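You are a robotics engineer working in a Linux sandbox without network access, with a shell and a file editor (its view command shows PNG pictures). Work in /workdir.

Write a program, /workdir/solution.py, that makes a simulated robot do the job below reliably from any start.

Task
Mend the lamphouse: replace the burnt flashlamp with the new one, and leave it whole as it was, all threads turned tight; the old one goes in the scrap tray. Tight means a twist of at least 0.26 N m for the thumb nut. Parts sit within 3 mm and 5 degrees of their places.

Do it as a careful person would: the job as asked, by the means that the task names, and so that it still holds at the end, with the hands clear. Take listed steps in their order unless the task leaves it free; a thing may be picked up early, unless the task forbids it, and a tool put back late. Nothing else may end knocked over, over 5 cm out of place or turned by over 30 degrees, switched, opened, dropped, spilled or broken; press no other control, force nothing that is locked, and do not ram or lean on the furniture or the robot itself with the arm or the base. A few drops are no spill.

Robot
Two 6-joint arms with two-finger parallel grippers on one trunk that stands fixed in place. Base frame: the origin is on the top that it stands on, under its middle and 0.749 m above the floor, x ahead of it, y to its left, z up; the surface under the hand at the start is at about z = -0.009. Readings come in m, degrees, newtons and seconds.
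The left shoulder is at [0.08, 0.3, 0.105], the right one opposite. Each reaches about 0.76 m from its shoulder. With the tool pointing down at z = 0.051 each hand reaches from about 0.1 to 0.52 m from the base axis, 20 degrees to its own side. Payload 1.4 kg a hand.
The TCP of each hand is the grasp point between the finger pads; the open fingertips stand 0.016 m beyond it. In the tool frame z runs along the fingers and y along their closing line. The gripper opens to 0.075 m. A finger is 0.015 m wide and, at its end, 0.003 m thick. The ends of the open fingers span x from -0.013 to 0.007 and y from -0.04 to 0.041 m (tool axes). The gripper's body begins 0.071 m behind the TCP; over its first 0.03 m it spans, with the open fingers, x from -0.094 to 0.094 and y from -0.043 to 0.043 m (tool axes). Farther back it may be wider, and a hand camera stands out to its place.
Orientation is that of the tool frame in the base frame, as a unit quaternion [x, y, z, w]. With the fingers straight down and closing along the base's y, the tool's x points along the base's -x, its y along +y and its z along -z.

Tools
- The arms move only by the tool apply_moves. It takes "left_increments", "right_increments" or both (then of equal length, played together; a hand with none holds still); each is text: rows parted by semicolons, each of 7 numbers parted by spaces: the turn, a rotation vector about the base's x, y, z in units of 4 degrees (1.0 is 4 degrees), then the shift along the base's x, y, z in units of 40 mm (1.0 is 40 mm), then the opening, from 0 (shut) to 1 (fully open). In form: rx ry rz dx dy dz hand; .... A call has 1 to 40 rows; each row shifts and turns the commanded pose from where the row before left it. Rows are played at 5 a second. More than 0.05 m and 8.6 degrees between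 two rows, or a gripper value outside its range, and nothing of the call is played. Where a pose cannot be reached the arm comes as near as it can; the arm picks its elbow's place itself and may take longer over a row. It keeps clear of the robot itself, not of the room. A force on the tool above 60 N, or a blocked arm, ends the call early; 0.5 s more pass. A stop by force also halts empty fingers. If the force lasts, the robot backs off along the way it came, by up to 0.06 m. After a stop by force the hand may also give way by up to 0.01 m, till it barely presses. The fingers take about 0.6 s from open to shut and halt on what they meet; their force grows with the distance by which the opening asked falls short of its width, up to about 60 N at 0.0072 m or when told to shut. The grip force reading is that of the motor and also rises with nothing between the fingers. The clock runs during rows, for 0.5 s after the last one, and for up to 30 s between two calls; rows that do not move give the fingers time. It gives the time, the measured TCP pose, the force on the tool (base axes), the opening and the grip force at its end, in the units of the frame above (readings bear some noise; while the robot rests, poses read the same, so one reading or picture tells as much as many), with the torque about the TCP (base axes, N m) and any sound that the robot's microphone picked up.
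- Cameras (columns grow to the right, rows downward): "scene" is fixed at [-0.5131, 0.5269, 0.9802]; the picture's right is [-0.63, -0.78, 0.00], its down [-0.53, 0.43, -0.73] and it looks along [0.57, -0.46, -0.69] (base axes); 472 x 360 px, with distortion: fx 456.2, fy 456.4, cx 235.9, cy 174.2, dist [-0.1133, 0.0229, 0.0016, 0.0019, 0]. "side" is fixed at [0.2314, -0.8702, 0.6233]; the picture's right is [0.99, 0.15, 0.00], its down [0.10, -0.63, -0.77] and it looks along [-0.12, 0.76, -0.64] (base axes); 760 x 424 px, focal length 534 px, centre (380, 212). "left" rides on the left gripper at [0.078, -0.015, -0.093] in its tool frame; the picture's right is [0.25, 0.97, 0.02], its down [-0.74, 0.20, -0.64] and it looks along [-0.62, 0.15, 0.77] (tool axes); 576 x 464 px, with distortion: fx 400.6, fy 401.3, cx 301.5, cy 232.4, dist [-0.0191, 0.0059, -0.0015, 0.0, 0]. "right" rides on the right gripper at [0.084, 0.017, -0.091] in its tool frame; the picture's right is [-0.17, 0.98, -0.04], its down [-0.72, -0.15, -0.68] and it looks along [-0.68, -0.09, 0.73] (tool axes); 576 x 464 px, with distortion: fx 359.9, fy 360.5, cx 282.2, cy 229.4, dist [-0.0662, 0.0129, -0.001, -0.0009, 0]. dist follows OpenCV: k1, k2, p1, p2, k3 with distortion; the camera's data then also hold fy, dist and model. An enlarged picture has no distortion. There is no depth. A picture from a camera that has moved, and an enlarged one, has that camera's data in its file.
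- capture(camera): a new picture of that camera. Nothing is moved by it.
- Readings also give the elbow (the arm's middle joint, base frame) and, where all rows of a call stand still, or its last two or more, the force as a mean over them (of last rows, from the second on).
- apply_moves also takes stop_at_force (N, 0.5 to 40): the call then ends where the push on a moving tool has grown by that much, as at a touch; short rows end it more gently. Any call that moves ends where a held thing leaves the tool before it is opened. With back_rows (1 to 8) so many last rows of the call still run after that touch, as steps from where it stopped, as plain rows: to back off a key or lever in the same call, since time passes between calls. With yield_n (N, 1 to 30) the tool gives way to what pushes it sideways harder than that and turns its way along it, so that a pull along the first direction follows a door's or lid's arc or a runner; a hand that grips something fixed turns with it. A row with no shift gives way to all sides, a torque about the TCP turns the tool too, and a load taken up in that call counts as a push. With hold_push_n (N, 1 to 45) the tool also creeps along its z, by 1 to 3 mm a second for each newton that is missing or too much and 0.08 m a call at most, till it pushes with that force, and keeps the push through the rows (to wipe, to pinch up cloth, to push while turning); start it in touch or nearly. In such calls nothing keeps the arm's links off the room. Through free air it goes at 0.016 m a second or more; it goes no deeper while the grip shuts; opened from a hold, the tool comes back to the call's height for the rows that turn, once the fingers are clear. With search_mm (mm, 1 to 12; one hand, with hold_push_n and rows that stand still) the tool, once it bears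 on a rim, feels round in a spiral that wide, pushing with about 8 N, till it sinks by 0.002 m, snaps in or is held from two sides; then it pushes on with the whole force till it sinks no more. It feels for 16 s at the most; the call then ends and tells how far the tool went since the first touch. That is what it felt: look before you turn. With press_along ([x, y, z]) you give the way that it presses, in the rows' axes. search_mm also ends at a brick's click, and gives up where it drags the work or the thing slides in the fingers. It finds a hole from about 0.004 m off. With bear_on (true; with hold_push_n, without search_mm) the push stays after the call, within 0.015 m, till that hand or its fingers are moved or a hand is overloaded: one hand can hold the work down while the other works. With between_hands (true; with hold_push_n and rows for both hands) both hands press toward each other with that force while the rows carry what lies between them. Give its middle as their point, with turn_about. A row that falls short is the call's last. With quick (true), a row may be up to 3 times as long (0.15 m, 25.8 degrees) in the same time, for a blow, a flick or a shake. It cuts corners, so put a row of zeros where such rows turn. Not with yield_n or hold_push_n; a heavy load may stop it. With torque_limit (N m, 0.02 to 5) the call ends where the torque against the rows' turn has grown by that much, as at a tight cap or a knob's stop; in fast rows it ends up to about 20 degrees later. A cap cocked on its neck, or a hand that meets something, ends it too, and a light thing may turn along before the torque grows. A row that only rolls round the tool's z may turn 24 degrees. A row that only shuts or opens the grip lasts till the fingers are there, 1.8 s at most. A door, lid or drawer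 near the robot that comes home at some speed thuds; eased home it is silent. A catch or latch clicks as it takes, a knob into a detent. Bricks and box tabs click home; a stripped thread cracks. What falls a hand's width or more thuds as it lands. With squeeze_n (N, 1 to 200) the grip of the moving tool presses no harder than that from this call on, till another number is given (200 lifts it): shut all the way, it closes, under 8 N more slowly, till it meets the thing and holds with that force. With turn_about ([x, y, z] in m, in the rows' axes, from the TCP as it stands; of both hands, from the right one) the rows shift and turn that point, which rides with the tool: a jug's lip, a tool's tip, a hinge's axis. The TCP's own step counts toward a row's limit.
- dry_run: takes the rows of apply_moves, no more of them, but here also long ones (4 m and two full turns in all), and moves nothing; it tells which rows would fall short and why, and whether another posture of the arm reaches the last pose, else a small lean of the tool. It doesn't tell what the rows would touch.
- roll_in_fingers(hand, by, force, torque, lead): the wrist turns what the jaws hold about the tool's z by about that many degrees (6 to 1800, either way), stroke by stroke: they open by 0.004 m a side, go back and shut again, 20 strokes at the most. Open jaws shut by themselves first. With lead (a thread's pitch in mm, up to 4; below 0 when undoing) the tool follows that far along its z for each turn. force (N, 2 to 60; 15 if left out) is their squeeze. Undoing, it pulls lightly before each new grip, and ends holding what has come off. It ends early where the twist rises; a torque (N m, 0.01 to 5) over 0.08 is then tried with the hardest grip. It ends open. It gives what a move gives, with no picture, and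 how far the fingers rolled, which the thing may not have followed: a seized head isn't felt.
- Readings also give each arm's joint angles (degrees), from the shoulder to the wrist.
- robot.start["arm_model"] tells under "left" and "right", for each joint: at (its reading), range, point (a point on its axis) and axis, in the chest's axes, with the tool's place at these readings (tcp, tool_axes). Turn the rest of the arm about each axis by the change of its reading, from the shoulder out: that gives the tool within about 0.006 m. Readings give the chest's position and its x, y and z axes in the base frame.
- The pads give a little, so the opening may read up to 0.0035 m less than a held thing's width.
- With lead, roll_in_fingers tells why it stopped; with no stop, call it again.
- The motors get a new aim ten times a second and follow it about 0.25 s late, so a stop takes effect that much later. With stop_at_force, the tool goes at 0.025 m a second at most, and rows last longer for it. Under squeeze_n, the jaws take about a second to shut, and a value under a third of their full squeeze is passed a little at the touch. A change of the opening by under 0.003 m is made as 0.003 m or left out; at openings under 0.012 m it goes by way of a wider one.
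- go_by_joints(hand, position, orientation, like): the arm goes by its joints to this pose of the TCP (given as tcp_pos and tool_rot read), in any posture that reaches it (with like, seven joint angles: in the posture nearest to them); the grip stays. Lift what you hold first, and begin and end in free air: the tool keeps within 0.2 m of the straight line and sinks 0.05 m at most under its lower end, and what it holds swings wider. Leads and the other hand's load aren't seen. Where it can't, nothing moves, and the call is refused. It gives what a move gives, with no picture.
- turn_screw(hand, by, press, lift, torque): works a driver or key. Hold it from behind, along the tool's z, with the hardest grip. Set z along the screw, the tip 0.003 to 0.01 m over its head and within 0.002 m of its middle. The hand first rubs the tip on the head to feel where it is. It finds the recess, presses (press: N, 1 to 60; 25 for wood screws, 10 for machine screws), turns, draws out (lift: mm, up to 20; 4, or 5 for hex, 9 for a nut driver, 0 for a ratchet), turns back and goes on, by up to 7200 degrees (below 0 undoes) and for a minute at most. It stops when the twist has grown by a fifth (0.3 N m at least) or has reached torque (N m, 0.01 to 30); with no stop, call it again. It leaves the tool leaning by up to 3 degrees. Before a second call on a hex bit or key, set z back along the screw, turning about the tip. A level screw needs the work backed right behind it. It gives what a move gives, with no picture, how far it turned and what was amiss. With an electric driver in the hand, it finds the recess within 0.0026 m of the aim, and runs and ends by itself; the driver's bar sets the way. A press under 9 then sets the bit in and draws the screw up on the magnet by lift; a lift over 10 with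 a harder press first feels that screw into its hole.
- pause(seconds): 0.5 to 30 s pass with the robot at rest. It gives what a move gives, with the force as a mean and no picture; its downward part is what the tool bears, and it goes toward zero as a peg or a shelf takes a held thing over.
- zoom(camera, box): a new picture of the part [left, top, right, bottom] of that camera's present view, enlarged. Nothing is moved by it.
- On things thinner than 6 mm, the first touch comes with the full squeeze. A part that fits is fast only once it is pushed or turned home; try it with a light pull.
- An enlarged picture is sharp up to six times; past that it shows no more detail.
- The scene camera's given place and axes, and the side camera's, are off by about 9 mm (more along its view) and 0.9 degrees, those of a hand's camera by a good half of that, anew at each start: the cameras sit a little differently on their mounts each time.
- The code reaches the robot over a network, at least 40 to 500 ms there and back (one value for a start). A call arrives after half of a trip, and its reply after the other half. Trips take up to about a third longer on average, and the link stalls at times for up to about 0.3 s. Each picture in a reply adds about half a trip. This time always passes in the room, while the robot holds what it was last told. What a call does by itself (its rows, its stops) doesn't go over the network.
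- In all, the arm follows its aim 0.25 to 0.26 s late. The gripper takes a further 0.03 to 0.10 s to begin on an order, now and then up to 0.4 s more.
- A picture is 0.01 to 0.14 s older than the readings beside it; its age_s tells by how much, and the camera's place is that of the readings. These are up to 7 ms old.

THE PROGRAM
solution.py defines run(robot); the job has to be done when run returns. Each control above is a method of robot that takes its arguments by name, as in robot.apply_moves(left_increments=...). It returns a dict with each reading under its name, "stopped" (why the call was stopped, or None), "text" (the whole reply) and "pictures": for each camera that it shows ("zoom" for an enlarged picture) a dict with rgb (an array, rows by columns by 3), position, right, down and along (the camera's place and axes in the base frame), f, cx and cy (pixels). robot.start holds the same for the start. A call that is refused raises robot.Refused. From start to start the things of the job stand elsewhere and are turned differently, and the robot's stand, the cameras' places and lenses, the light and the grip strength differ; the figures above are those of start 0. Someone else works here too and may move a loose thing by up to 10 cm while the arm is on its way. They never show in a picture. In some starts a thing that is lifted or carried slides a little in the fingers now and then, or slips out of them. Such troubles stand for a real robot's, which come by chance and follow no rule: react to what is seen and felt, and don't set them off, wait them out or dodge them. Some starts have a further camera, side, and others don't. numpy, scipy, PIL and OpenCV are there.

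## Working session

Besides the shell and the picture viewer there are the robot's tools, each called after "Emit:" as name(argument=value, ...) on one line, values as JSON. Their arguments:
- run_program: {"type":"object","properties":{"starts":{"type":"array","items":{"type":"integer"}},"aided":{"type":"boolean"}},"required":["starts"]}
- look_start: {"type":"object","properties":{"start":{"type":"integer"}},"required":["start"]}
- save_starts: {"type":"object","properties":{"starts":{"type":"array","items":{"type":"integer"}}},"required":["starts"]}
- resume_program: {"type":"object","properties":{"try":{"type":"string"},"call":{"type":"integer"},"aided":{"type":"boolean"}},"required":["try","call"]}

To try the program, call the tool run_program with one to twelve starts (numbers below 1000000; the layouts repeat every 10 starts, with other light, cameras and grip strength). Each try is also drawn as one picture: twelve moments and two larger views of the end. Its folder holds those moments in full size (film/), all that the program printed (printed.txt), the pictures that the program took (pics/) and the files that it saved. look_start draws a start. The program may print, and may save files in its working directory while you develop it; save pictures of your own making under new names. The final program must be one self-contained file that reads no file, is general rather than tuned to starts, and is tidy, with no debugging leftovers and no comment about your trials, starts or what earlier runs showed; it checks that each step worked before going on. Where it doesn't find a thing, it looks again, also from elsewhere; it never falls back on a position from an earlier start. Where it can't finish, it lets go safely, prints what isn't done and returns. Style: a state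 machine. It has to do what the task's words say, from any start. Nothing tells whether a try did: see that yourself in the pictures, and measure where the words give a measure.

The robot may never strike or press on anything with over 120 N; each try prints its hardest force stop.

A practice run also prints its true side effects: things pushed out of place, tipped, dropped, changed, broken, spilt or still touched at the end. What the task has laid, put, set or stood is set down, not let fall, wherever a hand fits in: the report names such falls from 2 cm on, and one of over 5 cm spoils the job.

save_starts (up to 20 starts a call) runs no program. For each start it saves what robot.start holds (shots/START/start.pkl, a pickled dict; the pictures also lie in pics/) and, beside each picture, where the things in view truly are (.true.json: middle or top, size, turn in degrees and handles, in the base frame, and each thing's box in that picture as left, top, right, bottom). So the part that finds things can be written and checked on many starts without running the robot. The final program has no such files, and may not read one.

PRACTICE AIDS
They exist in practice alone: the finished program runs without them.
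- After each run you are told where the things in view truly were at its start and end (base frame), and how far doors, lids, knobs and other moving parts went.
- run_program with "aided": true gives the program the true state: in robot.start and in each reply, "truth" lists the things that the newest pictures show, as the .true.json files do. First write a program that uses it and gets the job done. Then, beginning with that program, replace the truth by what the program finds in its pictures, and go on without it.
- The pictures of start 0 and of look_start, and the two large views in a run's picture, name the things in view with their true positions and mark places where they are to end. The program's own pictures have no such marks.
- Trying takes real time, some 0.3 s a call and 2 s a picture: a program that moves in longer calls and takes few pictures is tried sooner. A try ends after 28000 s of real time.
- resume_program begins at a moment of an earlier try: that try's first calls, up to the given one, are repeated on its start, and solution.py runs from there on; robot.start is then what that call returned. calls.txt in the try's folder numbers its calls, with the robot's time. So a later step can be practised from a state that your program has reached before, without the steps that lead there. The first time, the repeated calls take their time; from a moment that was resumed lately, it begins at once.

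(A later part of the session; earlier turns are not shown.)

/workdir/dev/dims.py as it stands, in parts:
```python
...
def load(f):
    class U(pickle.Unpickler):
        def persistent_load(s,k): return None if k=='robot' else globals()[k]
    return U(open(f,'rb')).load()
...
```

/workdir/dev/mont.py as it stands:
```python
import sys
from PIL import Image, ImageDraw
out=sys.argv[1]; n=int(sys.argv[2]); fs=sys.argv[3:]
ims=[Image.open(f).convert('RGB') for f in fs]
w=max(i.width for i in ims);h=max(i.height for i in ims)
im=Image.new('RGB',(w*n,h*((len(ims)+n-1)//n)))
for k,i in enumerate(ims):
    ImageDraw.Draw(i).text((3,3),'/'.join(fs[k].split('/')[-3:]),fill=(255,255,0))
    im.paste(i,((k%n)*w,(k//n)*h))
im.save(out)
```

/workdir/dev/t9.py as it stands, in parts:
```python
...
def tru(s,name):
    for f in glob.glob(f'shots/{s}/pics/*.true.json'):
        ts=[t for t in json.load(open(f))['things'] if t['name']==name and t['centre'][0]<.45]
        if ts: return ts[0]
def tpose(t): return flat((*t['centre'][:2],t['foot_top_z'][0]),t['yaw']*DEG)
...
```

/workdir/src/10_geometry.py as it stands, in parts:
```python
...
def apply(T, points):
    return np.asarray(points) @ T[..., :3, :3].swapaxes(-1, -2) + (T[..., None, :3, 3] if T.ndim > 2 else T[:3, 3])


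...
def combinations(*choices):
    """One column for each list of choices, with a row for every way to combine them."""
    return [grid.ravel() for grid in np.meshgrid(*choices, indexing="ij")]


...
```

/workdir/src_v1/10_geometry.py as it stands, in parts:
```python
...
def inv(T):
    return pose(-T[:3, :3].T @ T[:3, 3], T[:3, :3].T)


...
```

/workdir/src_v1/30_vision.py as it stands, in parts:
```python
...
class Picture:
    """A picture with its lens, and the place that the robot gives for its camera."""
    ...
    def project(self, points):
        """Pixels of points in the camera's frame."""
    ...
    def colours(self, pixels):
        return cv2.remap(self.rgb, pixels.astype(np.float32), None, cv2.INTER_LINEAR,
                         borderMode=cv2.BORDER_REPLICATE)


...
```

```bash
cd /workdir && cat dev/e4.py dev/e5.py dev/e6.py dev/e7.py dev/t9.py dev/viz.py; ls runs runs/010_start5 | head -80
```

```text
def run(robot):
    robot=Rec(robot)
    try: exp(robot)
    finally: dump()
def exp(robot):
    B=Belief(); b=truth(robot,'lamphouse body')[0]
    a=Arm(robot,B,'left')
    body,hood,plate=Thing(B,'body',body_shape()),Thing(B,'hood',hood_shape()),Thing(B,'plate',plate_shape())
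    nuts=[Thing(B,'nut%d'%k,nut_shape()) for k in (0,1)]
    body.put(B,flat([*b['centre'][:2],0],b['yaw']*DEG),spread((5,5,.1),(.05,.05,2)))
    hood.put(body,pose(EZ*HOOD_Z),spread((.5,.5,.1),(.1,.1,.3))); plate.put(body,pose(EZ*PLATE_Z),spread((.3,.3,.1),(.1,.1,.2)))
    for n,s in zip(nuts,(-1,1)): n.put(body,pose((s*STUD_X,0,NUT_Z+.0007)),spread((.1,.1,.8),.2))
    house=[body,hood,plate]+nuts
    def look(things=None):
        things=things or house
        return B.match(a.camera.look(),a.camera,list(things),[a]+[t for t in house if t not in things]).accept()
    def tr(): robot.capture(camera='side'); dbg('TRUE',[(t['centre'],t['yaw'],t['tilt']) for t in truth(robot,'thumb nut')+truth(robot,'lamphouse body')])
    a.move(downward((.24,.33,.14),np.pi))
    for g in (OPEN,0):
        a.grip(g); B.match(a.camera.look(),a.camera,[a],[]).accept()
    a.grip(OPEN)
    for d,dy in ((.08,0),(.0,60),(.04,-30)):
        a.move(downward(apply(body.pose(),(-d,0,.15)),yaw_of(body.pose())+np.pi+dy*DEG),.025); look()
    dbg('scale',B.scale(),b['size'][0]/.23,'table',B.pose()[2,3],body.pose()[:3,3]*1000)
    s=B.scale()
    for n,spot in zip(nuts,((.26,.36),(.26,.43))):
        p=n.pose()[:3,3]+EZ*(TIP+.003); w=.0273*s
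        way=a.base-p; mid=np.arctan2(way[1],way[0]); half=105*DEG
        a.asked=w+.016
        a.move(downward(p+EZ*.04,mid),.025); look()
        T=downward(p+EZ*.025,mid-half); a.move(T); a.settle(T); look()
        p=n.pose()[:3,3]+EZ*(TIP+.003); T=downward(p,mid-half); a.move(T,.008); look(); show(a,'at'); dbg('nut in hand',offset(a.pose(),n.pose()@pose(R=rot(EX*np.pi)))[:3]*1000)
        N=10; turned=0
        for k in range(24):
            rise=2*half/(2*np.pi)*PITCH*s
            fw=a.trace([downward(p+EZ*rise*i/N,mid-half+2*half*i/N) for i in range(N+1)]); g=0 if k==0 else w-.005
            a.play([(a.read_pose(fw[0]),a.asked)]+[(a.read_pose(q),g) for q in fw+[fw[-1]]],quick=True); turned+=2*half/DEG; p=p+EZ*rise
            show(a,'stroke %d turned %d'%(k,turned))
            if k%4==0: tr()
            if turned>5*360:
                z0=a.pose()[2,3]; a.move(downward(p+EZ*.007,mid+half),.004,rest=3); show(a,'pull rise %.1f'%((a.pose()[2,3]-z0)*1000))
                n.doubt((.1,.1,3),.3); B.loosen(a.wobble_slot,spread(1,.3)); look(); h=B.x[n.slot][2]; dbg('nut',B.x[n.slot]/spread(1,1),'in hand',(inv(a.pose())@n.pose())[:3,3]*1000)
                if h+.0007>turned/360*PITCH*s+.0035: break
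                a.move(downward(p,mid+half))
            bk=a.trace([downward(p,mid+half-2*half*i/N) for i in range(N+1)])
            a.play([(a.command,w+.014)]+[(a.read_pose(q),w+.014) for q in bk],quick=True)
        tr(); a.move(downward(p+EZ*.03,mid+half),.005,stop_at_force=8); a.camera.look(); tr()
        house.remove(n)
        a.move(downward(p+EZ*.045,mid)); a.move(downward((.23,.25,.13),160*DEG)); a.move(downward((*spot,.13),200*DEG))
        T=downward((*spot,B.pose()[2,3]+TIP+.003),200*DEG); a.move(pose(EZ*.01)@T); a.move(pose(-EZ*.003)@T,.003,rest=3); show(a,'down'); dbg('above',(a.pose()[2,3]-T[2,3])*1000)
        a.grip(.05); a.move(downward((*spot,.13),200*DEG)); a.camera.look(); a.move(downward((.23,.25,.13),160*DEG))
        save_state((B,a,body,hood,plate,nuts))
def exp(robot):
    B,a,body,hood,plate,nuts=load_state(robot,BLOB)
    house=[body,hood,plate,nuts[1]]
    def look(things=None):
        things=things or house
        return B.match(a.camera.look(),a.camera,list(things),[a]+[t for t in house if t not in things]).accept()
    def tr(*names):
        robot.capture(camera='side'); dbg('TRUE',[(t['name'],t['centre'],t['size'],t['yaw'],t['tilt']) for n in names for t in truth(robot,n)])
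    def zoom(T,p,r): a.camera.look(apply(T,np.array(p)+r*np.vstack([np.eye(3),-np.eye(3)])))
    s=B.scale(); zt=B.pose()[2,3]
    n=nuts[1]; spot=(.26,.43)
    p=n.pose()[:3,3]+EZ*(TIP+.003); w=.0273*s
    way=a.base-p; mid=np.arctan2(way[1],way[0]); half=105*DEG
    a.asked=w+.016
    a.move(downward(p+EZ*.04,mid),.025); look()
    T=downward(p+EZ*.025,mid-half); a.move(T); a.settle(T); look()
    p=n.pose()[:3,3]+EZ*(TIP+.003); T=downward(p,mid-half); a.move(T,.008); a.settle(T); look(); show(a,'at')
    N=10
    for k in range(11):
        rise=2*half/(2*np.pi)*PITCH*s*(k<9)
        fw=a.trace([downward(p+EZ*rise*i/N,mid-half+2*half*i/N) for i in range(N+1)]); g=0 if k==0 else w-.005
        if k==10: fw=fw[:6]
        a.play([(a.read_pose(fw[0]),a.asked)]+[(a.read_pose(q),g) for q in fw+[fw[-1]]],quick=True); p=p+EZ*rise
        if k==10: break
        bk=a.trace([downward(p,mid+half-2*half*i/N) for i in range(N+1)])
        a.play([(a.command,w+.014)]+[(a.read_pose(q),w+.014) for q in bk],quick=True)
    a.move(downward(p+EZ*.03,mid),.005); a.camera.look(); zoom(a.pose(),(0,0,.01),.02); house.remove(n)
    a.move(downward((.23,.25,.13),160*DEG)); a.move(downward((*spot,.13),200*DEG))
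    T=downward((*spot,zt+TIP+.003),200*DEG); a.move(pose(EZ*.01)@T); a.move(pose(-EZ*.003)@T,.003,rest=3); show(a,'down')
    a.grip(.05); a.move(downward((*spot,.13),200*DEG)); a.camera.look(); a.move(downward((.23,.25,.13),160*DEG))
    save_state((B,a,body,hood,plate,nuts))
    yaw=yaw_of(body.pose())+np.pi
    for part,h,spot,py in ((plate,.010,(.39,.41),200*DEG),(hood,.018,(.05,.13),90*DEG)):
        a.asked=OPEN
        p=part.pose()[:3,3]+EZ*h
        a.move(downward(apply(body.pose(),(-.05,0,.13)),yaw)); look(); zoom(body.pose(),(-.085*s,0,.07*s),.015); zoom(body.pose(),(-.07*s,0,.05*s),.03)
        a.move(downward(p+EZ*.05,yaw)); look()
        p=part.pose()[:3,3]+EZ*h; T=downward(p,yaw); a.move(T); a.settle(T); look()
        a.grip(0,squeeze_n=25); show(a,'gripped'); look()
        part.put(a,inv(a.pose())@part.pose(),spread(1,1))
        for dz in (.01,.02,.03,.05):
            a.move(downward(p+EZ*dz,yaw),.005,rest=3); show(a,'lift'); look()
        tr('clamp plate','reflector hood','lamphouse body')
        if part is plate: a.move(downward((.22,.28,.13),110*DEG)); a.move(downward((.27,.40,.13),150*DEG))
        a.move(downward((*spot,.11),py))
        T=downward((*spot,zt+h),py); a.move(pose(EZ*.01)@T); a.move(pose(-EZ*.003)@T,.003,rest=3); show(a,'down')
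        part.put(B,inv(B.pose())@part.pose(),spread(2,2))
        a.grip(OPEN); a.move(downward((*spot,.12),py)); look([part])
        if part is plate: a.move(downward((.27,.40,.13),150*DEG))
        a.move(downward((.20,.18,.13),120*DEG))
        house.remove(part)
        save_state((B,a,body,hood,plate,nuts))
    tr('burnt flashlamp','new flashlamp','lamp cradle','scrap tray','leaflet')
    for x,y,z,dy in ((-.05,0,.12,0),(0,0,.085,0),(0,-.01,.10,60),(0,-.02,.10,90),(0,-.06,.085,90),(-.03,0,.11,-40)):
        a.move(downward(apply(body.pose(),(x,y,.12)),yaw+dy*DEG));a.move(downward(apply(body.pose(),(x,y,z)),yaw+dy*DEG)); look()
        for e in (-1,1): zoom(body.pose(),(e*.06*s,0,.045*s),.022)
        a.move(downward(apply(body.pose(),(x,y,.12)),yaw+dy*DEG))
    c=truth(robot,'lamp cradle')[0]; C=flat([*c['centre'][:2],zt],c['yaw']*DEG)
    a.move(downward((.23,.25,.13),160*DEG))
    for x,y,z,yw in ((.21,.36,.11,200),(.2,.37,.07,110),(.2,.35,.07,280),(.21,.36,.06,150)):
        a.move(downward((x,y,.11),yw*DEG)); a.move(downward((x,y,z),yw*DEG)); a.camera.look()
        for e in (-1,1): zoom(C,(e*.055*s,0,.015*s),.022)
        a.move(downward((x,y,.11),200*DEG))
    a.move(downward((.23,.25,.13),160*DEG))
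    save_state((B,a,body,hood,plate,nuts))
def exp(robot):
    B,a,body,hood,plate,nuts=load_state(robot,BLOB)
    house=[body,hood]
    def look(things=None):
        things=things or house
        return B.match(a.camera.look(),a.camera,list(things),[a]+[t for t in house if t not in things]).accept()
    def tr(*names):
        robot.capture(camera='side'); dbg('TRUE',[(t['name'],t['centre'],t['size'],t['yaw'],t['tilt']) for n in names for t in truth(robot,n)])
    def zoom(T,p,r): a.camera.look(apply(T,np.array(p)+r*np.vstack([np.eye(3),-np.eye(3)])))
    s=B.scale(); zt=B.pose()[2,3]
    yaw=yaw_of(body.pose())+np.pi

    top=hood.pose()[:3,3]+EZ*.028*s; a.asked=.010
    a.move(downward(top+EZ*.05,yaw)); a.asked=OPEN; a.move(downward(top+EZ*.035,yaw),rest=4); look(); a.grip(.014)
    for z in (26,23,21,19,17,15,13,11,9):
        a.move(downward(top+EZ*z*MM,yaw),rest=3); show(a,'cmd %d at %.2f'%(z,(a.pose()[2,3]-top[2])*1000))
    side=Camera(robot,B,'side'); side.look(top+.02*np.vstack([np.eye(3),-np.eye(3)]))
    side=Camera(robot,B,'scene'); side.look(top+.02*np.vstack([np.eye(3),-np.eye(3)])); zoom(a.pose(),(0,0,.016),.015)
    a.move(downward(top+EZ*.05,yaw))
    for part,h,spot,py in ((hood,.025,(.06,.13),90*DEG),):
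        a.asked=OPEN
        p=part.pose()[:3,3]+EZ*h
        a.move(downward(apply(body.pose(),(-.05,0,.13)),yaw)); look(); zoom(body.pose(),(-.085*s,0,.07*s),.015); zoom(body.pose(),(-.07*s,0,.05*s),.03)
        a.move(downward(p+EZ*.05,yaw)); look()
        p=part.pose()[:3,3]+EZ*h; T=downward(p,yaw); a.move(T); a.settle(T); look()
        a.grip(0,squeeze_n=25); show(a,'gripped'); look()
        part.put(a,inv(a.pose())@part.pose(),spread(1,1))
        for dz in (.01,.02,.03,.05):
            a.move(downward(p+EZ*dz,yaw),.005,rest=3); show(a,'lift'); look()
        tr('clamp plate','reflector hood','lamphouse body')
        if part is plate: a.move(downward((.22,.28,.13),110*DEG)); a.move(downward((.27,.40,.13),150*DEG))
        a.move(downward((*spot,.11),py))
        T=downward((*spot,zt+h),py); a.move(pose(EZ*.01)@T); a.move(pose(-EZ*.003)@T,.003,rest=3); show(a,'down')
        part.put(B,inv(B.pose())@part.pose(),spread(2,2))
        a.grip(OPEN); a.move(downward((*spot,.12),py)); look([part])
        if part is plate: a.move(downward((.27,.40,.13),150*DEG))
        a.move(downward((.20,.18,.13),120*DEG))
        house.remove(part)
        save_state((B,a,body,hood,plate,nuts))
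    tr('burnt flashlamp','new flashlamp','lamp cradle','scrap tray','leaflet')
    for x,y,z,dy in ((-.05,0,.12,0),(0,0,.095,0),(0,-.01,.10,60),(0,-.02,.10,90),(0,-.06,.09,90),(-.03,0,.11,-40)):
        a.move(downward(apply(body.pose(),(x,y,.12)),yaw+dy*DEG));a.move(downward(apply(body.pose(),(x,y,z)),yaw+dy*DEG)); look()
        for e in (-1,1): zoom(body.pose(),(e*.06*s,0,.045*s),.022)
        a.move(downward(apply(body.pose(),(x,y,.12)),yaw+dy*DEG))

    save_state((B,a,body,hood,plate,nuts))
    robot.capture(camera='side'); dbg([t for t in robot.last['truth'] if 'flash' in t['name']])
    z=[t for t in robot.last['truth'] if t['name']=='burnt flashlamp'][0]['centre'][2]+.004+zt
    p=body.pose()[:3,3]*(1,1,0)+EZ*(z+.013); a.asked=.03
    a.move(downward(p+EZ*.06,yaw)); T=downward(p+EZ*.015,yaw); a.move(T); a.settle(T); look()
    p[:2]=body.pose()[:2,3]; T=downward(p,yaw); a.move(T,.005); a.settle(T); look(); show(a,'at lamp')
    a.grip(0,squeeze_n=12); show(a,'gripped'); look()
    for dz in (.005,.01,.015,.02,.03,.06):
        a.move(downward(p+EZ*dz,yaw),.005,rest=3); show(a,'lift'); look()
    tr('burnt flashlamp','lamphouse body'); save_state((B,a,body,hood,plate,nuts))
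    t=truth(robot,'scrap tray')[0]['centre']
    for y,z,l in ((0,.12,8),(-.1,.11,18),(-.17,.08,20)): a.move(downward((t[0],y,z),100*DEG,l*DEG)); a.camera.look()
    a.move(downward((t[0],-.1,.11),100*DEG,18*DEG));a.move(downward((t[0],0,.12),100*DEG,8*DEG))
    a.move(downward((.115,.1,.12),yaw)); T=downward((.115,.1,zt+.0195),yaw); a.move(pose(EZ*.01)@T); a.move(pose(-EZ*.003)@T,.003,rest=3); show(a,'down')
    a.grip(.022); a.move(downward((.115,.1,.12),yaw)); a.asked=OPEN
    for x,y,z,dy in ((-.05,0,.12,0),(0,0,.095,0),(0,-.01,.10,60),(0,-.02,.10,90),(-.03,0,.11,-40)):
        a.move(downward(apply(body.pose(),(x,y,.12)),yaw+dy*DEG));a.move(downward(apply(body.pose(),(x,y,z)),yaw+dy*DEG)); look()
        for e in (-1,1): zoom(body.pose(),(e*.06*s,0,.045*s),.022)
        a.move(downward(apply(body.pose(),(x,y,.12)),yaw+dy*DEG))
def exp(robot):
    B,a,body,hood,plate,nuts=load_state(robot,BLOB)
    house=[body,hood,plate,nuts[1]]
    def look(things=None):
        things=things or house
        return B.match(a.camera.look(),a.camera,list(things),[a]+[t for t in house if t not in things]).accept()
    def tr(*names):
        robot.capture(camera='side'); dbg('TRUE',[(t['centre'],t['yaw']) for n in ('thumb nut','lamphouse body') for t in truth(robot,n)][-2:])
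    a.reaim(); C=a.command.copy()
    for ax in range(3):
        out=[]
        for v in list(range(1,11))+list(range(9,-11,-1))+list(range(-9,1)):
            a.play([(pose(np.eye(3)[ax]*v*.0005)@C,a.asked)]); out.append((v*.5,*((a.read_pose(a.q)-C)[:3,3]*1000)))
            if v in(10,-10): a.take(robot.pause(seconds=1.5)); out.append((v*.5,*((a.read_pose(a.q)-C)[:3,3]*1000)))
        dbg('axis',ax); print(np.array2string(np.array(out).T,precision=1,max_line_width=400),file=DBG)
    s=B.scale(); zt=B.pose()[2,3]
    n=nuts[1]
    p=n.pose()[:3,3]+EZ*(.023); w=.0273*s
    way=a.base-p; mid=np.arctan2(way[1],way[0]); half=100*DEG
    a.asked=w+.016
    a.move(downward(p+EZ*.04,mid),.025); look()
    T=downward(p+EZ*.02,mid+half); a.move(T); a.settle(T); look()
    p=n.pose()[:3,3]+EZ*(.023); T=downward(p,mid+half); a.move(T,.008); a.settle(T); look(); show(a,'at')
    N=20
    for k in range(5):
        fw=a.trace([downward(p,mid+half-2*half*i/N) for i in range(N+1)]); g=w-.005
        a.grip(g)
        r=a.play([(a.read_pose(q),g) for q in fw],torque_limit=.15); show(a,'stroke'); tr()
        if r: break
        a.play([(a.command,w+.014)]+[(a.read_pose(q),w+.014) for q in fw[::-2]],quick=True)
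    dbg(robot.last['text'])
    a.grip(w+.014); a.reaim(); T=downward(p,mid+30*DEG); a.move(T); a.settle(T); look(); tr()
    save_state((B,a,body,hood,plate,nuts))
    a.grip(0); C=a.command.copy(); R0=a.pose()
    for k in (0,1,2,3,4,5,6,7,8,10,12,14,16,19,22,25,30,35,40,50,60):
        a.play([(C@pose(R=rot(EZ*k*DEG)),0)]*3); show(a,'twist %d went %.1f'%(k,offset(R0,a.pose())[5]/DEG))
        if k in (4,8,16,25,40,60): tr()
from dims import *
import json
def tru(s,name):
    for f in glob.glob(f'shots/{s}/pics/*.true.json'):
        ts=[t for t in json.load(open(f))['things'] if t['name']==name and t['centre'][0]<.45]
        if ts: return ts[0]
def tpose(t): return flat((*t['centre'][:2],t['foot_top_z'][0]),t['yaw']*DEG)
if __name__=='__main__':
  ims=[]
  for s,cam in((2,'side'),(5,'scene'),(9,'scene'),(4+6,'scene')):
    d=pickle.load(open(f'shots/{s}/start.pkl','rb')); pic=Picture(d['pictures'][cam])
    if s==2:
        j=json.load(open('runs/002_start2/pics/001_zoom.json')); j['rgb']=cv2.imread('runs/002_start2/pics/001_zoom.png')[:,:,::-1]; print(list(j)); pic=Picture(j)
    T=tpose(tru(s,'leaflet')); th=27*DEG
    u,v=np.meshgrid(np.arange(-250,250,.6),np.arange(330,-30,-.6))
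    P=np.stack([u,-96.5+v*np.sin(th),v*np.cos(th)],-1)*MM
    ims.append(np.clip(pic.colours(pic.project(apply(inv(pic.given)@T,P))),0,255).astype(np.uint8))
  sheet(ims,2,'view/m.png')
  ims=[]
  for s in range(12):
    d=pickle.load(open(f'shots/{s}/start.pkl','rb')); pic=Picture(d['pictures']['scene'])
    y,x=np.meshgrid(np.arange(650,-750,-2.2),np.arange(600,-250,-2.2))
    im=np.clip(pic.colours(pic.project(apply(inv(pic.given),np.stack([x,y,0*x-6],-1)*MM)))*170/np.percentile(pic.rgb,75),0,255).astype(np.uint8)
    im[((x%100<2.2)&(y%20<2.2))|((y%100<2.2)&(x%20<2.2))]=(0,255,255); ims.append(im)
  sheet(ims,3,'view/m2.png')
import cv2,numpy as np
def draw(pic,outs,k=2,crop=None,label=''):
    im=cv2.resize(np.clip(pic.rgb,0,255).astype(np.uint8),None,fx=k,fy=k,interpolation=cv2.INTER_CUBIC)
    for o in outs:
        if not o.count: continue
        s=o.support(np.zeros(o.count))
        for p,v in zip(o.pixels,s):
            c=(0,255,0) if v>0.2 else (255,0,255)
            cv2.circle(im,tuple(int(round(x*8)) for x in (p+0.5)*k-0.5),8,c,-1,cv2.LINE_AA,3)
    cv2.putText(im,label,(3,14),0,0.5,(255,255,0),1)
    return im
def sheet(ims,n,f):
    h=max(i.shape[0] for i in ims);w=max(i.shape[1] for i in ims)
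    S=np.zeros((h*((len(ims)+n-1)//n),w*n,3),np.uint8)
    for k,i in enumerate(ims): S[k//n*h:k//n*h+i.shape[0],k%n*w:k%n*w+i.shape[1]]=i
    cv2.imwrite(f,S[:,:,::-1])
runs:
002_start2
003_start1
004_start0
004_start3
004_start5
005_start5
006_start0
006_start1
007_start5
008_start5
009_start5
010_start5
011_start5

runs/010_start5:
calls.txt
dbg.txt
film
film.png
log.pkl
o0154_0.jpg
o0172_0.jpg
o0176_0.jpg
o0183_0.jpg
o0185_0.jpg
o0187_0.jpg
o0189_0.jpg
o0191_0.jpg
o0193_0.jpg
o0200_0.jpg
o0205_0.jpg
o0211_0.jpg
o0217_0.jpg
o0223_0.jpg
o0229_0.jpg
o0235_0.jpg
o0247_0.jpg
o0254_0.jpg
o0256_0.jpg
o0258_0.jpg
o0260_0.jpg
o0262_0.jpg
o0264_0.jpg
o0266_0.jpg
o0268_0.jpg
o0285_0.jpg
o0291_0.jpg
o0297_0.jpg
o0303_0.jpg
o0309_0.jpg
pics
printed.txt
solution.py
state201.pkl
state238.pkl
state269.pkl
```

View /workdir/start0/pics/000_scene.png

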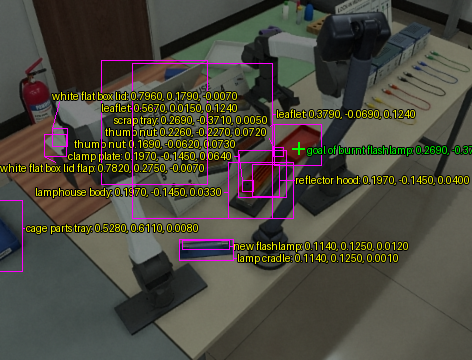

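View /workdir/start0/pics/000_side.png

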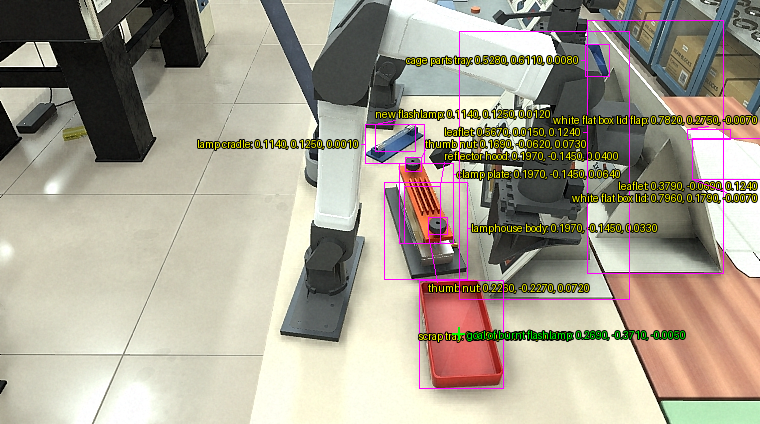

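```bash
cd /workdir && python3 dev/mont.py view/m.png 4 $(for s in 1 2 3 4 5 6 7 8 9 10 14 24; do ls shots/$s/pics/*scene.png; done) && python3 dev/mont.py view/m2.png 3 runs/010_start5/o0154_0.jpg runs/010_start5/o0176_0.jpg runs/010_start5/o0185_0.jpg runs/010_start5/o0193_0.jpg runs/010_start5/o0211_0.jpg runs/010_start5/o0256_0.jpg runs/010_start5/o0264_0.jpg runs/010_start5/o0268_0.jpg runs/010_start5/o0297_0.jpg; cat dev/dims.py | head -60; ls runs/009_start5 runs/008_start5 | tr '\n' ' '
```

```text
from off import *
from scipy.spatial import cKDTree
def dim_slopes(o,T,base,pert):
    eye=inv(T)[:3,3]; r0=base.edges_from(eye); r1=pert.edges_from(eye)
    i0=np.unique(r0[:,15]); i1=np.unique(r1[:,15])
    if len(i0)!=len(i1): return np.zeros(o.count)
    k0=np.searchsorted(i0,o.edge); k1=np.searchsorted(i1,r1[:,15])
    _,j=cKDTree(np.column_stack([r1[:,:3],k1])).query(np.column_stack([o.local,k0]))
    d=r1[j,:3]-o.local; d-=r1[j,3:6]*(d*r1[j,3:6]).sum(1)[:,None]
    return ((o.picture.project(apply(T,o.local+d))-o.pixels)*o.normal).sum(1)
def bundle(views,make,par,psig,reaches=(8,5,4,3,3),h=0.3):
    """views: dict(pic,T,key,sig,[grp],[occl]); make(par,key)->Solid; views with the same grp share a pose step"""
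    names=list(par); p0=np.array([par[n] for n in names],float); p=p0.copy()
    ps=np.array([psig.get(n,psig['*']) for n in names])
    grps=[]
    for i,v in enumerate(views):
        v.setdefault('grp',i); v.setdefault('T0',v['T'].copy())
        if v['grp'] not in grps: grps.append(v['grp'])
    D=len(p)+6*len(grps)
    for reach in reaches:
        cache={}
        for v in views:
            if v['key'] not in cache:
                cache[v['key']]=[make(dict(zip(names,p+d)),v['key']) for d in np.vstack([np.zeros(len(p)),np.eye(len(p))*h])]
        Js=[];outs=[];z=np.zeros(D); z[:len(p)]=(p-p0)/ps
        for v in views:
            ss=cache[v['key']]; T=v['T']
            o=Outline(v['pic'],ss[0],T,[(ss[0],T)]+v.get('occl',[]),reach); v['o']=o
            if not o.count: continue
            J=np.zeros((o.count,D)); g=len(p)+6*grps.index(v['grp'])
            for k in range(len(p)): J[:,k]=dim_slopes(o,T,ss[0],ss[k+1])/h*ps[k]
            for k in range(6): J[:,g+k]=o.shifts(T@nudge(np.eye(6)[k]*1e-3*v['sig']))/1e-3
            z[g:g+6]=offset(v['T0'],T)/v['sig']
            Js.append(J);outs.append(o)
        cat=lambda n: np.concatenate([getattr(o,n) for o in outs]); J=np.vstack(Js)
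        step,tg,tr=align(J,cat('place'),cat('strength'),cat('weight')*.3,-z,np.zeros((1,D)),np.geomspace(max(reach/2,1),0.9,8))
        p=p+step[:len(p)]*ps
        for v in views:
            g=len(p)+6*grps.index(v['grp']); v['T']=v['T']@nudge(step[g:g+6]*v['sig'])
    C=np.linalg.inv((J.T*tr)@J+np.eye(D))
    print('rms',np.sqrt((tr*(tg-J@step)**2).sum()/tr.sum()))
    print(', '.join(f'{n}={x:.2f}~{s:.2f}' for n,x,s in zip(names,p,np.sqrt(np.diag(C))[:len(p)]*ps)))
    return dict(zip(names,p))
def rough_fingers(gap):
    f=Solid(); g=gap*500
    for s in(-1,1):
        f.hull([(x,s*(g+y),z) for x,y,z in[(13,-5,22),(13,9,22),(-14,-5,22),(-14,9,22),(20,-5,-60),(20,42,-60),(-100,-5,-60),(-100,42,-60)]],HAND)
    f.hull([(x,y,z) for x in(-100,15) for y in(-80,80) for z in(-62,-80)],HAND)
    return f
def logviews(run):
    L=pickle.load(open(f'/workdir/runs/{run}/log.pkl','rb')); last={}
    for n,k,r in L:
        last.update(r)
        if n in('capture','zoom'):
            yield n,k['camera'],Picture(list(r['pictures'].values())[0]),dict(last)
def load(f):
    class U(pickle.Unpickler):
        def persistent_load(s,k): return None if k=='robot' else globals()[k]
    return U(open(f,'rb')).load()
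def armviews(run,a,first):
runs/008_start5: calls.txt dbg.txt film film.png printed.txt solution.py  runs/009_start5: calls.txt dbg.txt film film.png log.pkl o0071_0.jpg o0078_0.jpg o0085_0.jpg o0119_0.jpg o0123_0.jpg o0130_0.jpg o0132_0.jpg o0134_0.jpg o0136_0.jpg o0138_0.jpg o0140_0.jpg o0149_0.jpg o0153_0.jpg o0157_0.jpg o0164_0.jpg o0166_0.jpg o0168_0.jpg o0170_0.jpg o0172_0.jpg o0174_0.jpg o0181_0.jpg o0186_0.jpg o0192_0.jpg o0198_0.jpg o0204_0.jpg o0210_0.jpg o0216_0.jpg pics printed.txt solution.py state117.pkl state151.pkl state182.pkl state245.pkl 
```

View /workdir/view/m.png

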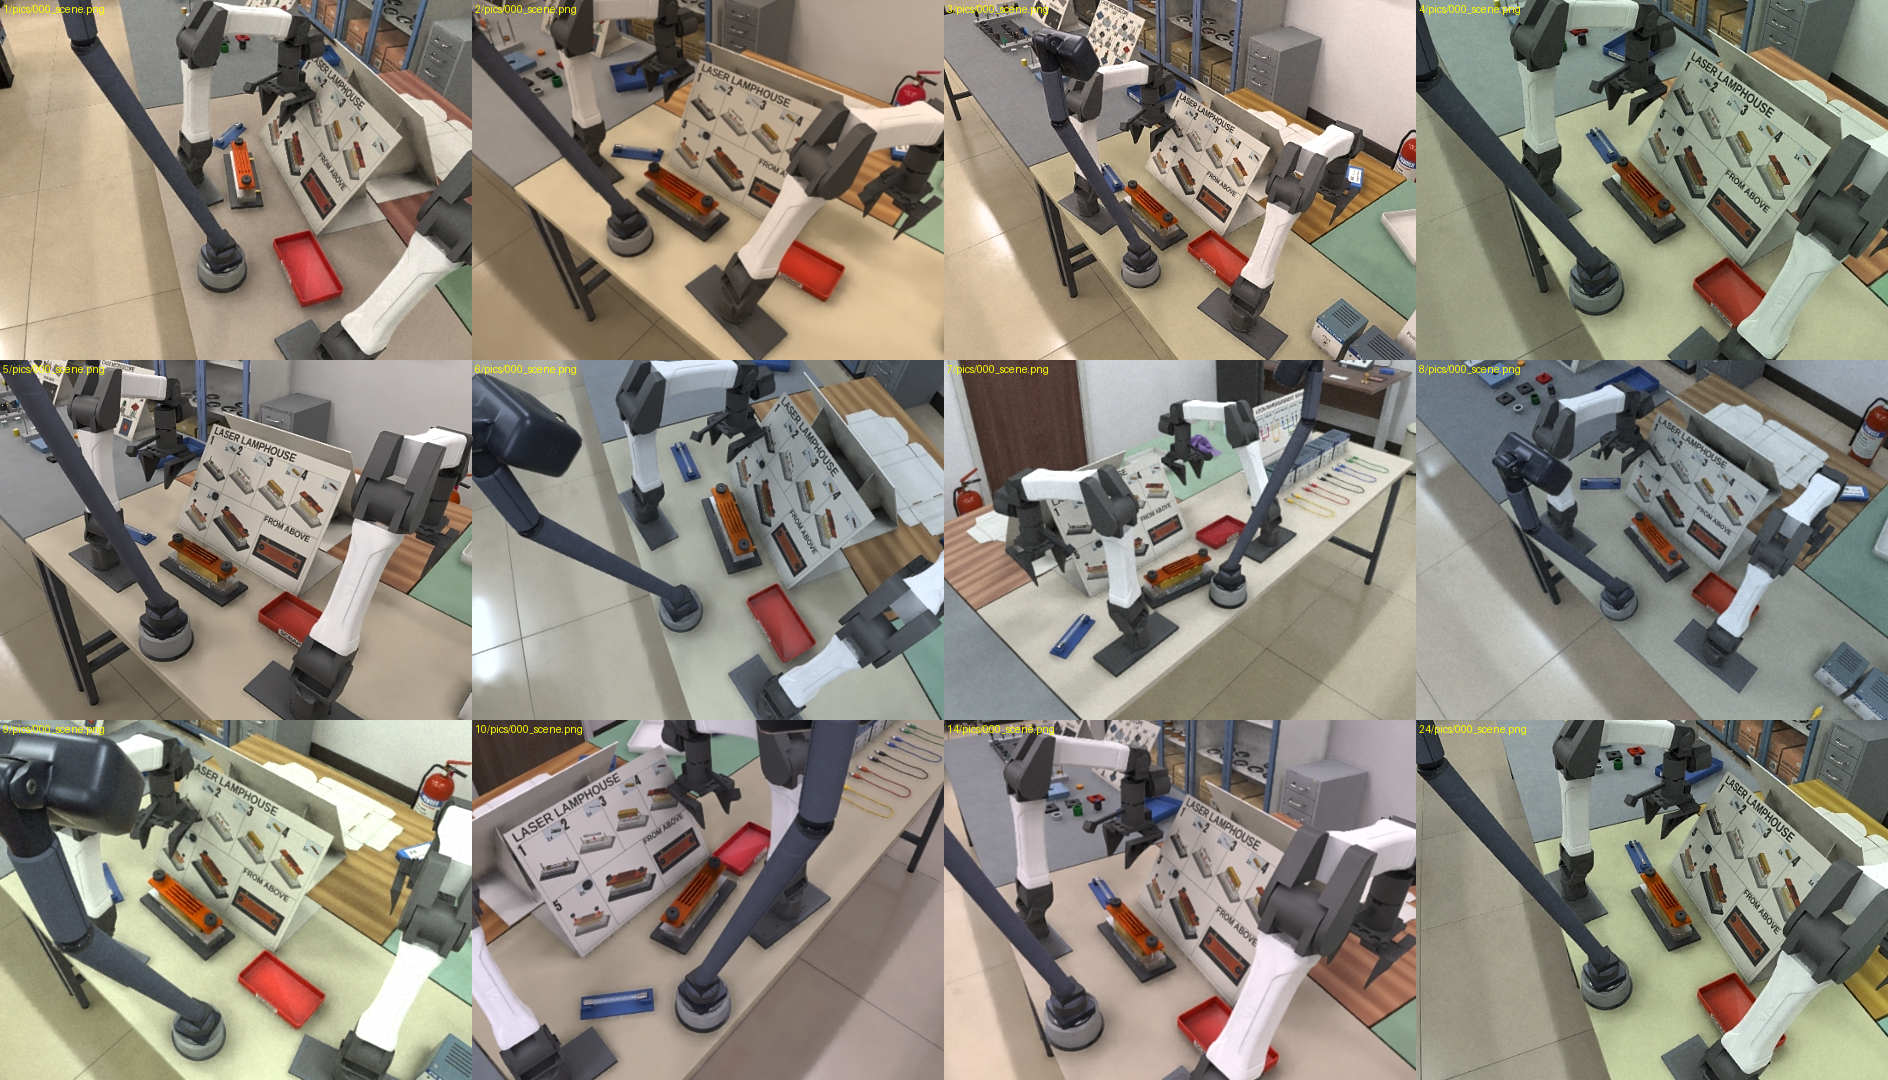

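View /workdir/view/m2.png

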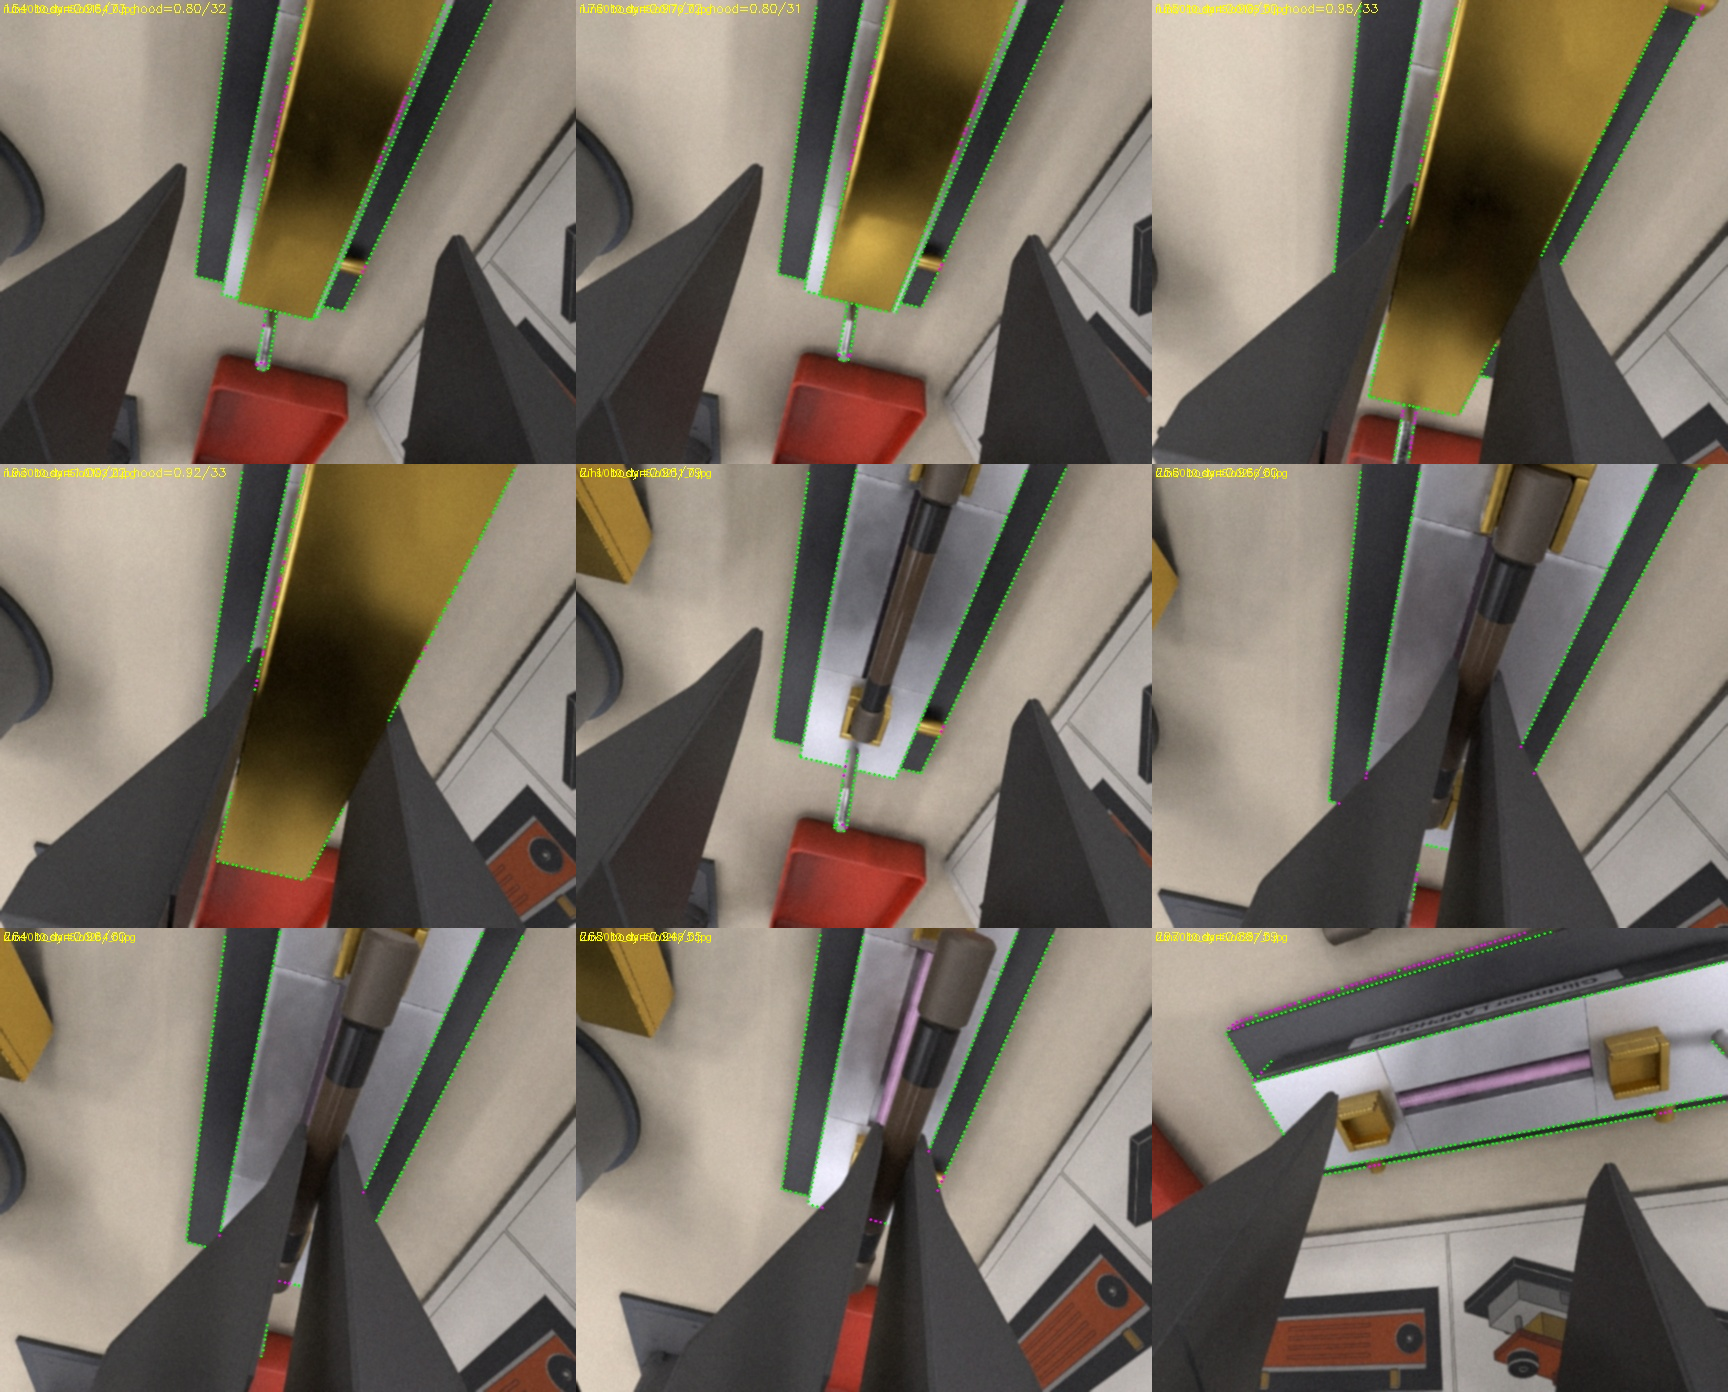

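```bash
cd /workdir && cat > dev/t11.py <<'EOF'
import sys; sys.path.insert(0,'/workdir/dev')
from t9 import *
d=pickle.load(open('shots/0/start.pkl','rb'))
m=d['arm_model']['left']
for k in m: print(k,np.array(m[k]).round(4).tolist())
out={}
for s in range(40):
    if s%10==4: continue
    d=pickle.load(open(f'shots/{s}/start.pkl','rb')); pic=Picture(d['pictures']['scene'])
    g=170/np.percentile(pic.rgb.reshape(-1,3),75,axis=0)
    for name,z,L,W,key in (('clamp plate',.010,.07,.015,lambda c:c[:,0]-c[:,2]),('scrap tray',.01,.06,.03,lambda c:c[:,0]-c[:,1]),('lamp cradle',.005,.06,.02,lambda c:c[:,2]-c[:,0])):
        t=tru(s,name)
        if not t: continue
        u,v=combinations(np.linspace(-L,L,30),np.linspace(-W,W,12))
        c=pic.colours(pic.project(apply(inv(pic.given)@tpose(t),np.stack([u,v,0*u+z],-1)))[None])[0]
        c=c[np.argsort(-key(c))[:120]]
        for wb in (0,1):
            r,gg,b=np.median(c*(g if wb else g.mean()),0)+2
            out.setdefault((name,wb),[]).append((r,gg/r,b/r,(gg-b)/r) if name!='lamp cradle' else (b,gg/b,r/b,(gg-r)/b))
for k,v in out.items(): print(k,len(v)); print(np.percentile(v,[0,10,50,90,100],axis=0).T)
EOF
python3 dev/t11.py
```

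```text
at [0.55, 25.33, 0.01, 74.85, 80.87, 89.73, 0.58]
range [[-148.0, 173.0], [-88.0, 118.0], [0.0, 0.0], [2.0, 175.0], [-88.0, 88.0], [2.0, 178.0], [-118.0, 118.0]]
point [[0.06, 0.3, -0.0409], [0.08, 0.2998, 0.0], [0.08, 0.2998, 0.0], [0.193, 0.2987, 0.2386], [0.4447, 0.2963, 0.2544], [0.4828, 0.296, 0.1797], [0.4427, 0.2962, 0.1451]]
axis [[0.0, 0.0, -1.0], [0.0095, 1.0, 0.0], [0.0, 0.0, 0.0], [0.0095, 1.0, 0.0], [0.0095, 1.0, 0.0], [0.9998, -0.0095, -0.0185], [0.0185, 0.0046, 0.9998]]Traceback (most recent call last):
  File "/workdir/dev/t11.py", line 5, in <module>
    for k in m: print(k,np.array(m[k]).round(4).tolist())
                        ~~~~~~~~~~~~~~~~~~~~^^^
numpy._core._exceptions._UFuncOutputCastingError: Cannot cast ufunc 'multiply' output from dtype('float64') to dtype('bool') with casting rule 'same_kind'
```

```bash
cd /workdir && sed -i 's/print(k,np.array(m\[k\]).round(4).tolist())/print(k,m[k]) if k not in ("at","range","point","axis") else 0/' dev/t11.py && python3 dev/t11.py
```

```text
slides [False, False, False, False, False, False, False]
tcp [0.3963, 0.2956, 0.0149]
tool_axes [[-0.9998, -0.0006, 0.0185], [-0.0007, 1.0, -0.0046], [-0.0185, -0.0046, -0.9998]]
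('clamp plate', 0) 36
[[101.19 114.3  144.24 178.54 212.58]
 [  0.32   0.34   0.41   0.48   0.5 ]
 [  0.04   0.08   0.15   0.22   0.28]
 [  0.16   0.2    0.26   0.32   0.38]]
('clamp plate', 1) 36
[[ 95.55 108.66 130.63 171.26 191.01]
 [  0.32   0.36   0.44   0.48   0.53]
 [  0.05   0.09   0.17   0.25   0.3 ]
 [  0.15   0.18   0.25   0.32   0.38]]
('scrap tray', 0) 36
[[128.62 151.94 185.98 208.67 224.63]
 [  0.27   0.3    0.35   0.42   0.49]
 [  0.18   0.24   0.34   0.42   0.46]
 [ -0.07  -0.03   0.03   0.09   0.1 ]]
('scrap tray', 1) 36
[[122.55 151.1  170.77 192.05 206.84]
 [  0.29   0.32   0.38   0.42   0.47]
 [  0.24   0.28   0.39   0.45   0.57]
 [ -0.14  -0.07  -0.     0.07   0.09]]
('lamp cradle', 0) 36
[[ 64.1  111.06 126.59 141.21 150.28]
 [  0.6    0.65   0.71   0.82   1.01]
 [  0.41   0.47   0.56   0.73   1.11]
 [ -0.1    0.07   0.14   0.19   0.24]]
('lamp cradle', 1) 36
[[ 74.53 118.98 138.71 152.84 161.94]
 [  0.53   0.59   0.63   0.72   0.82]
 [  0.37   0.42   0.49   0.63   0.76]
 [  0.05   0.11   0.15   0.18   0.21]]
```

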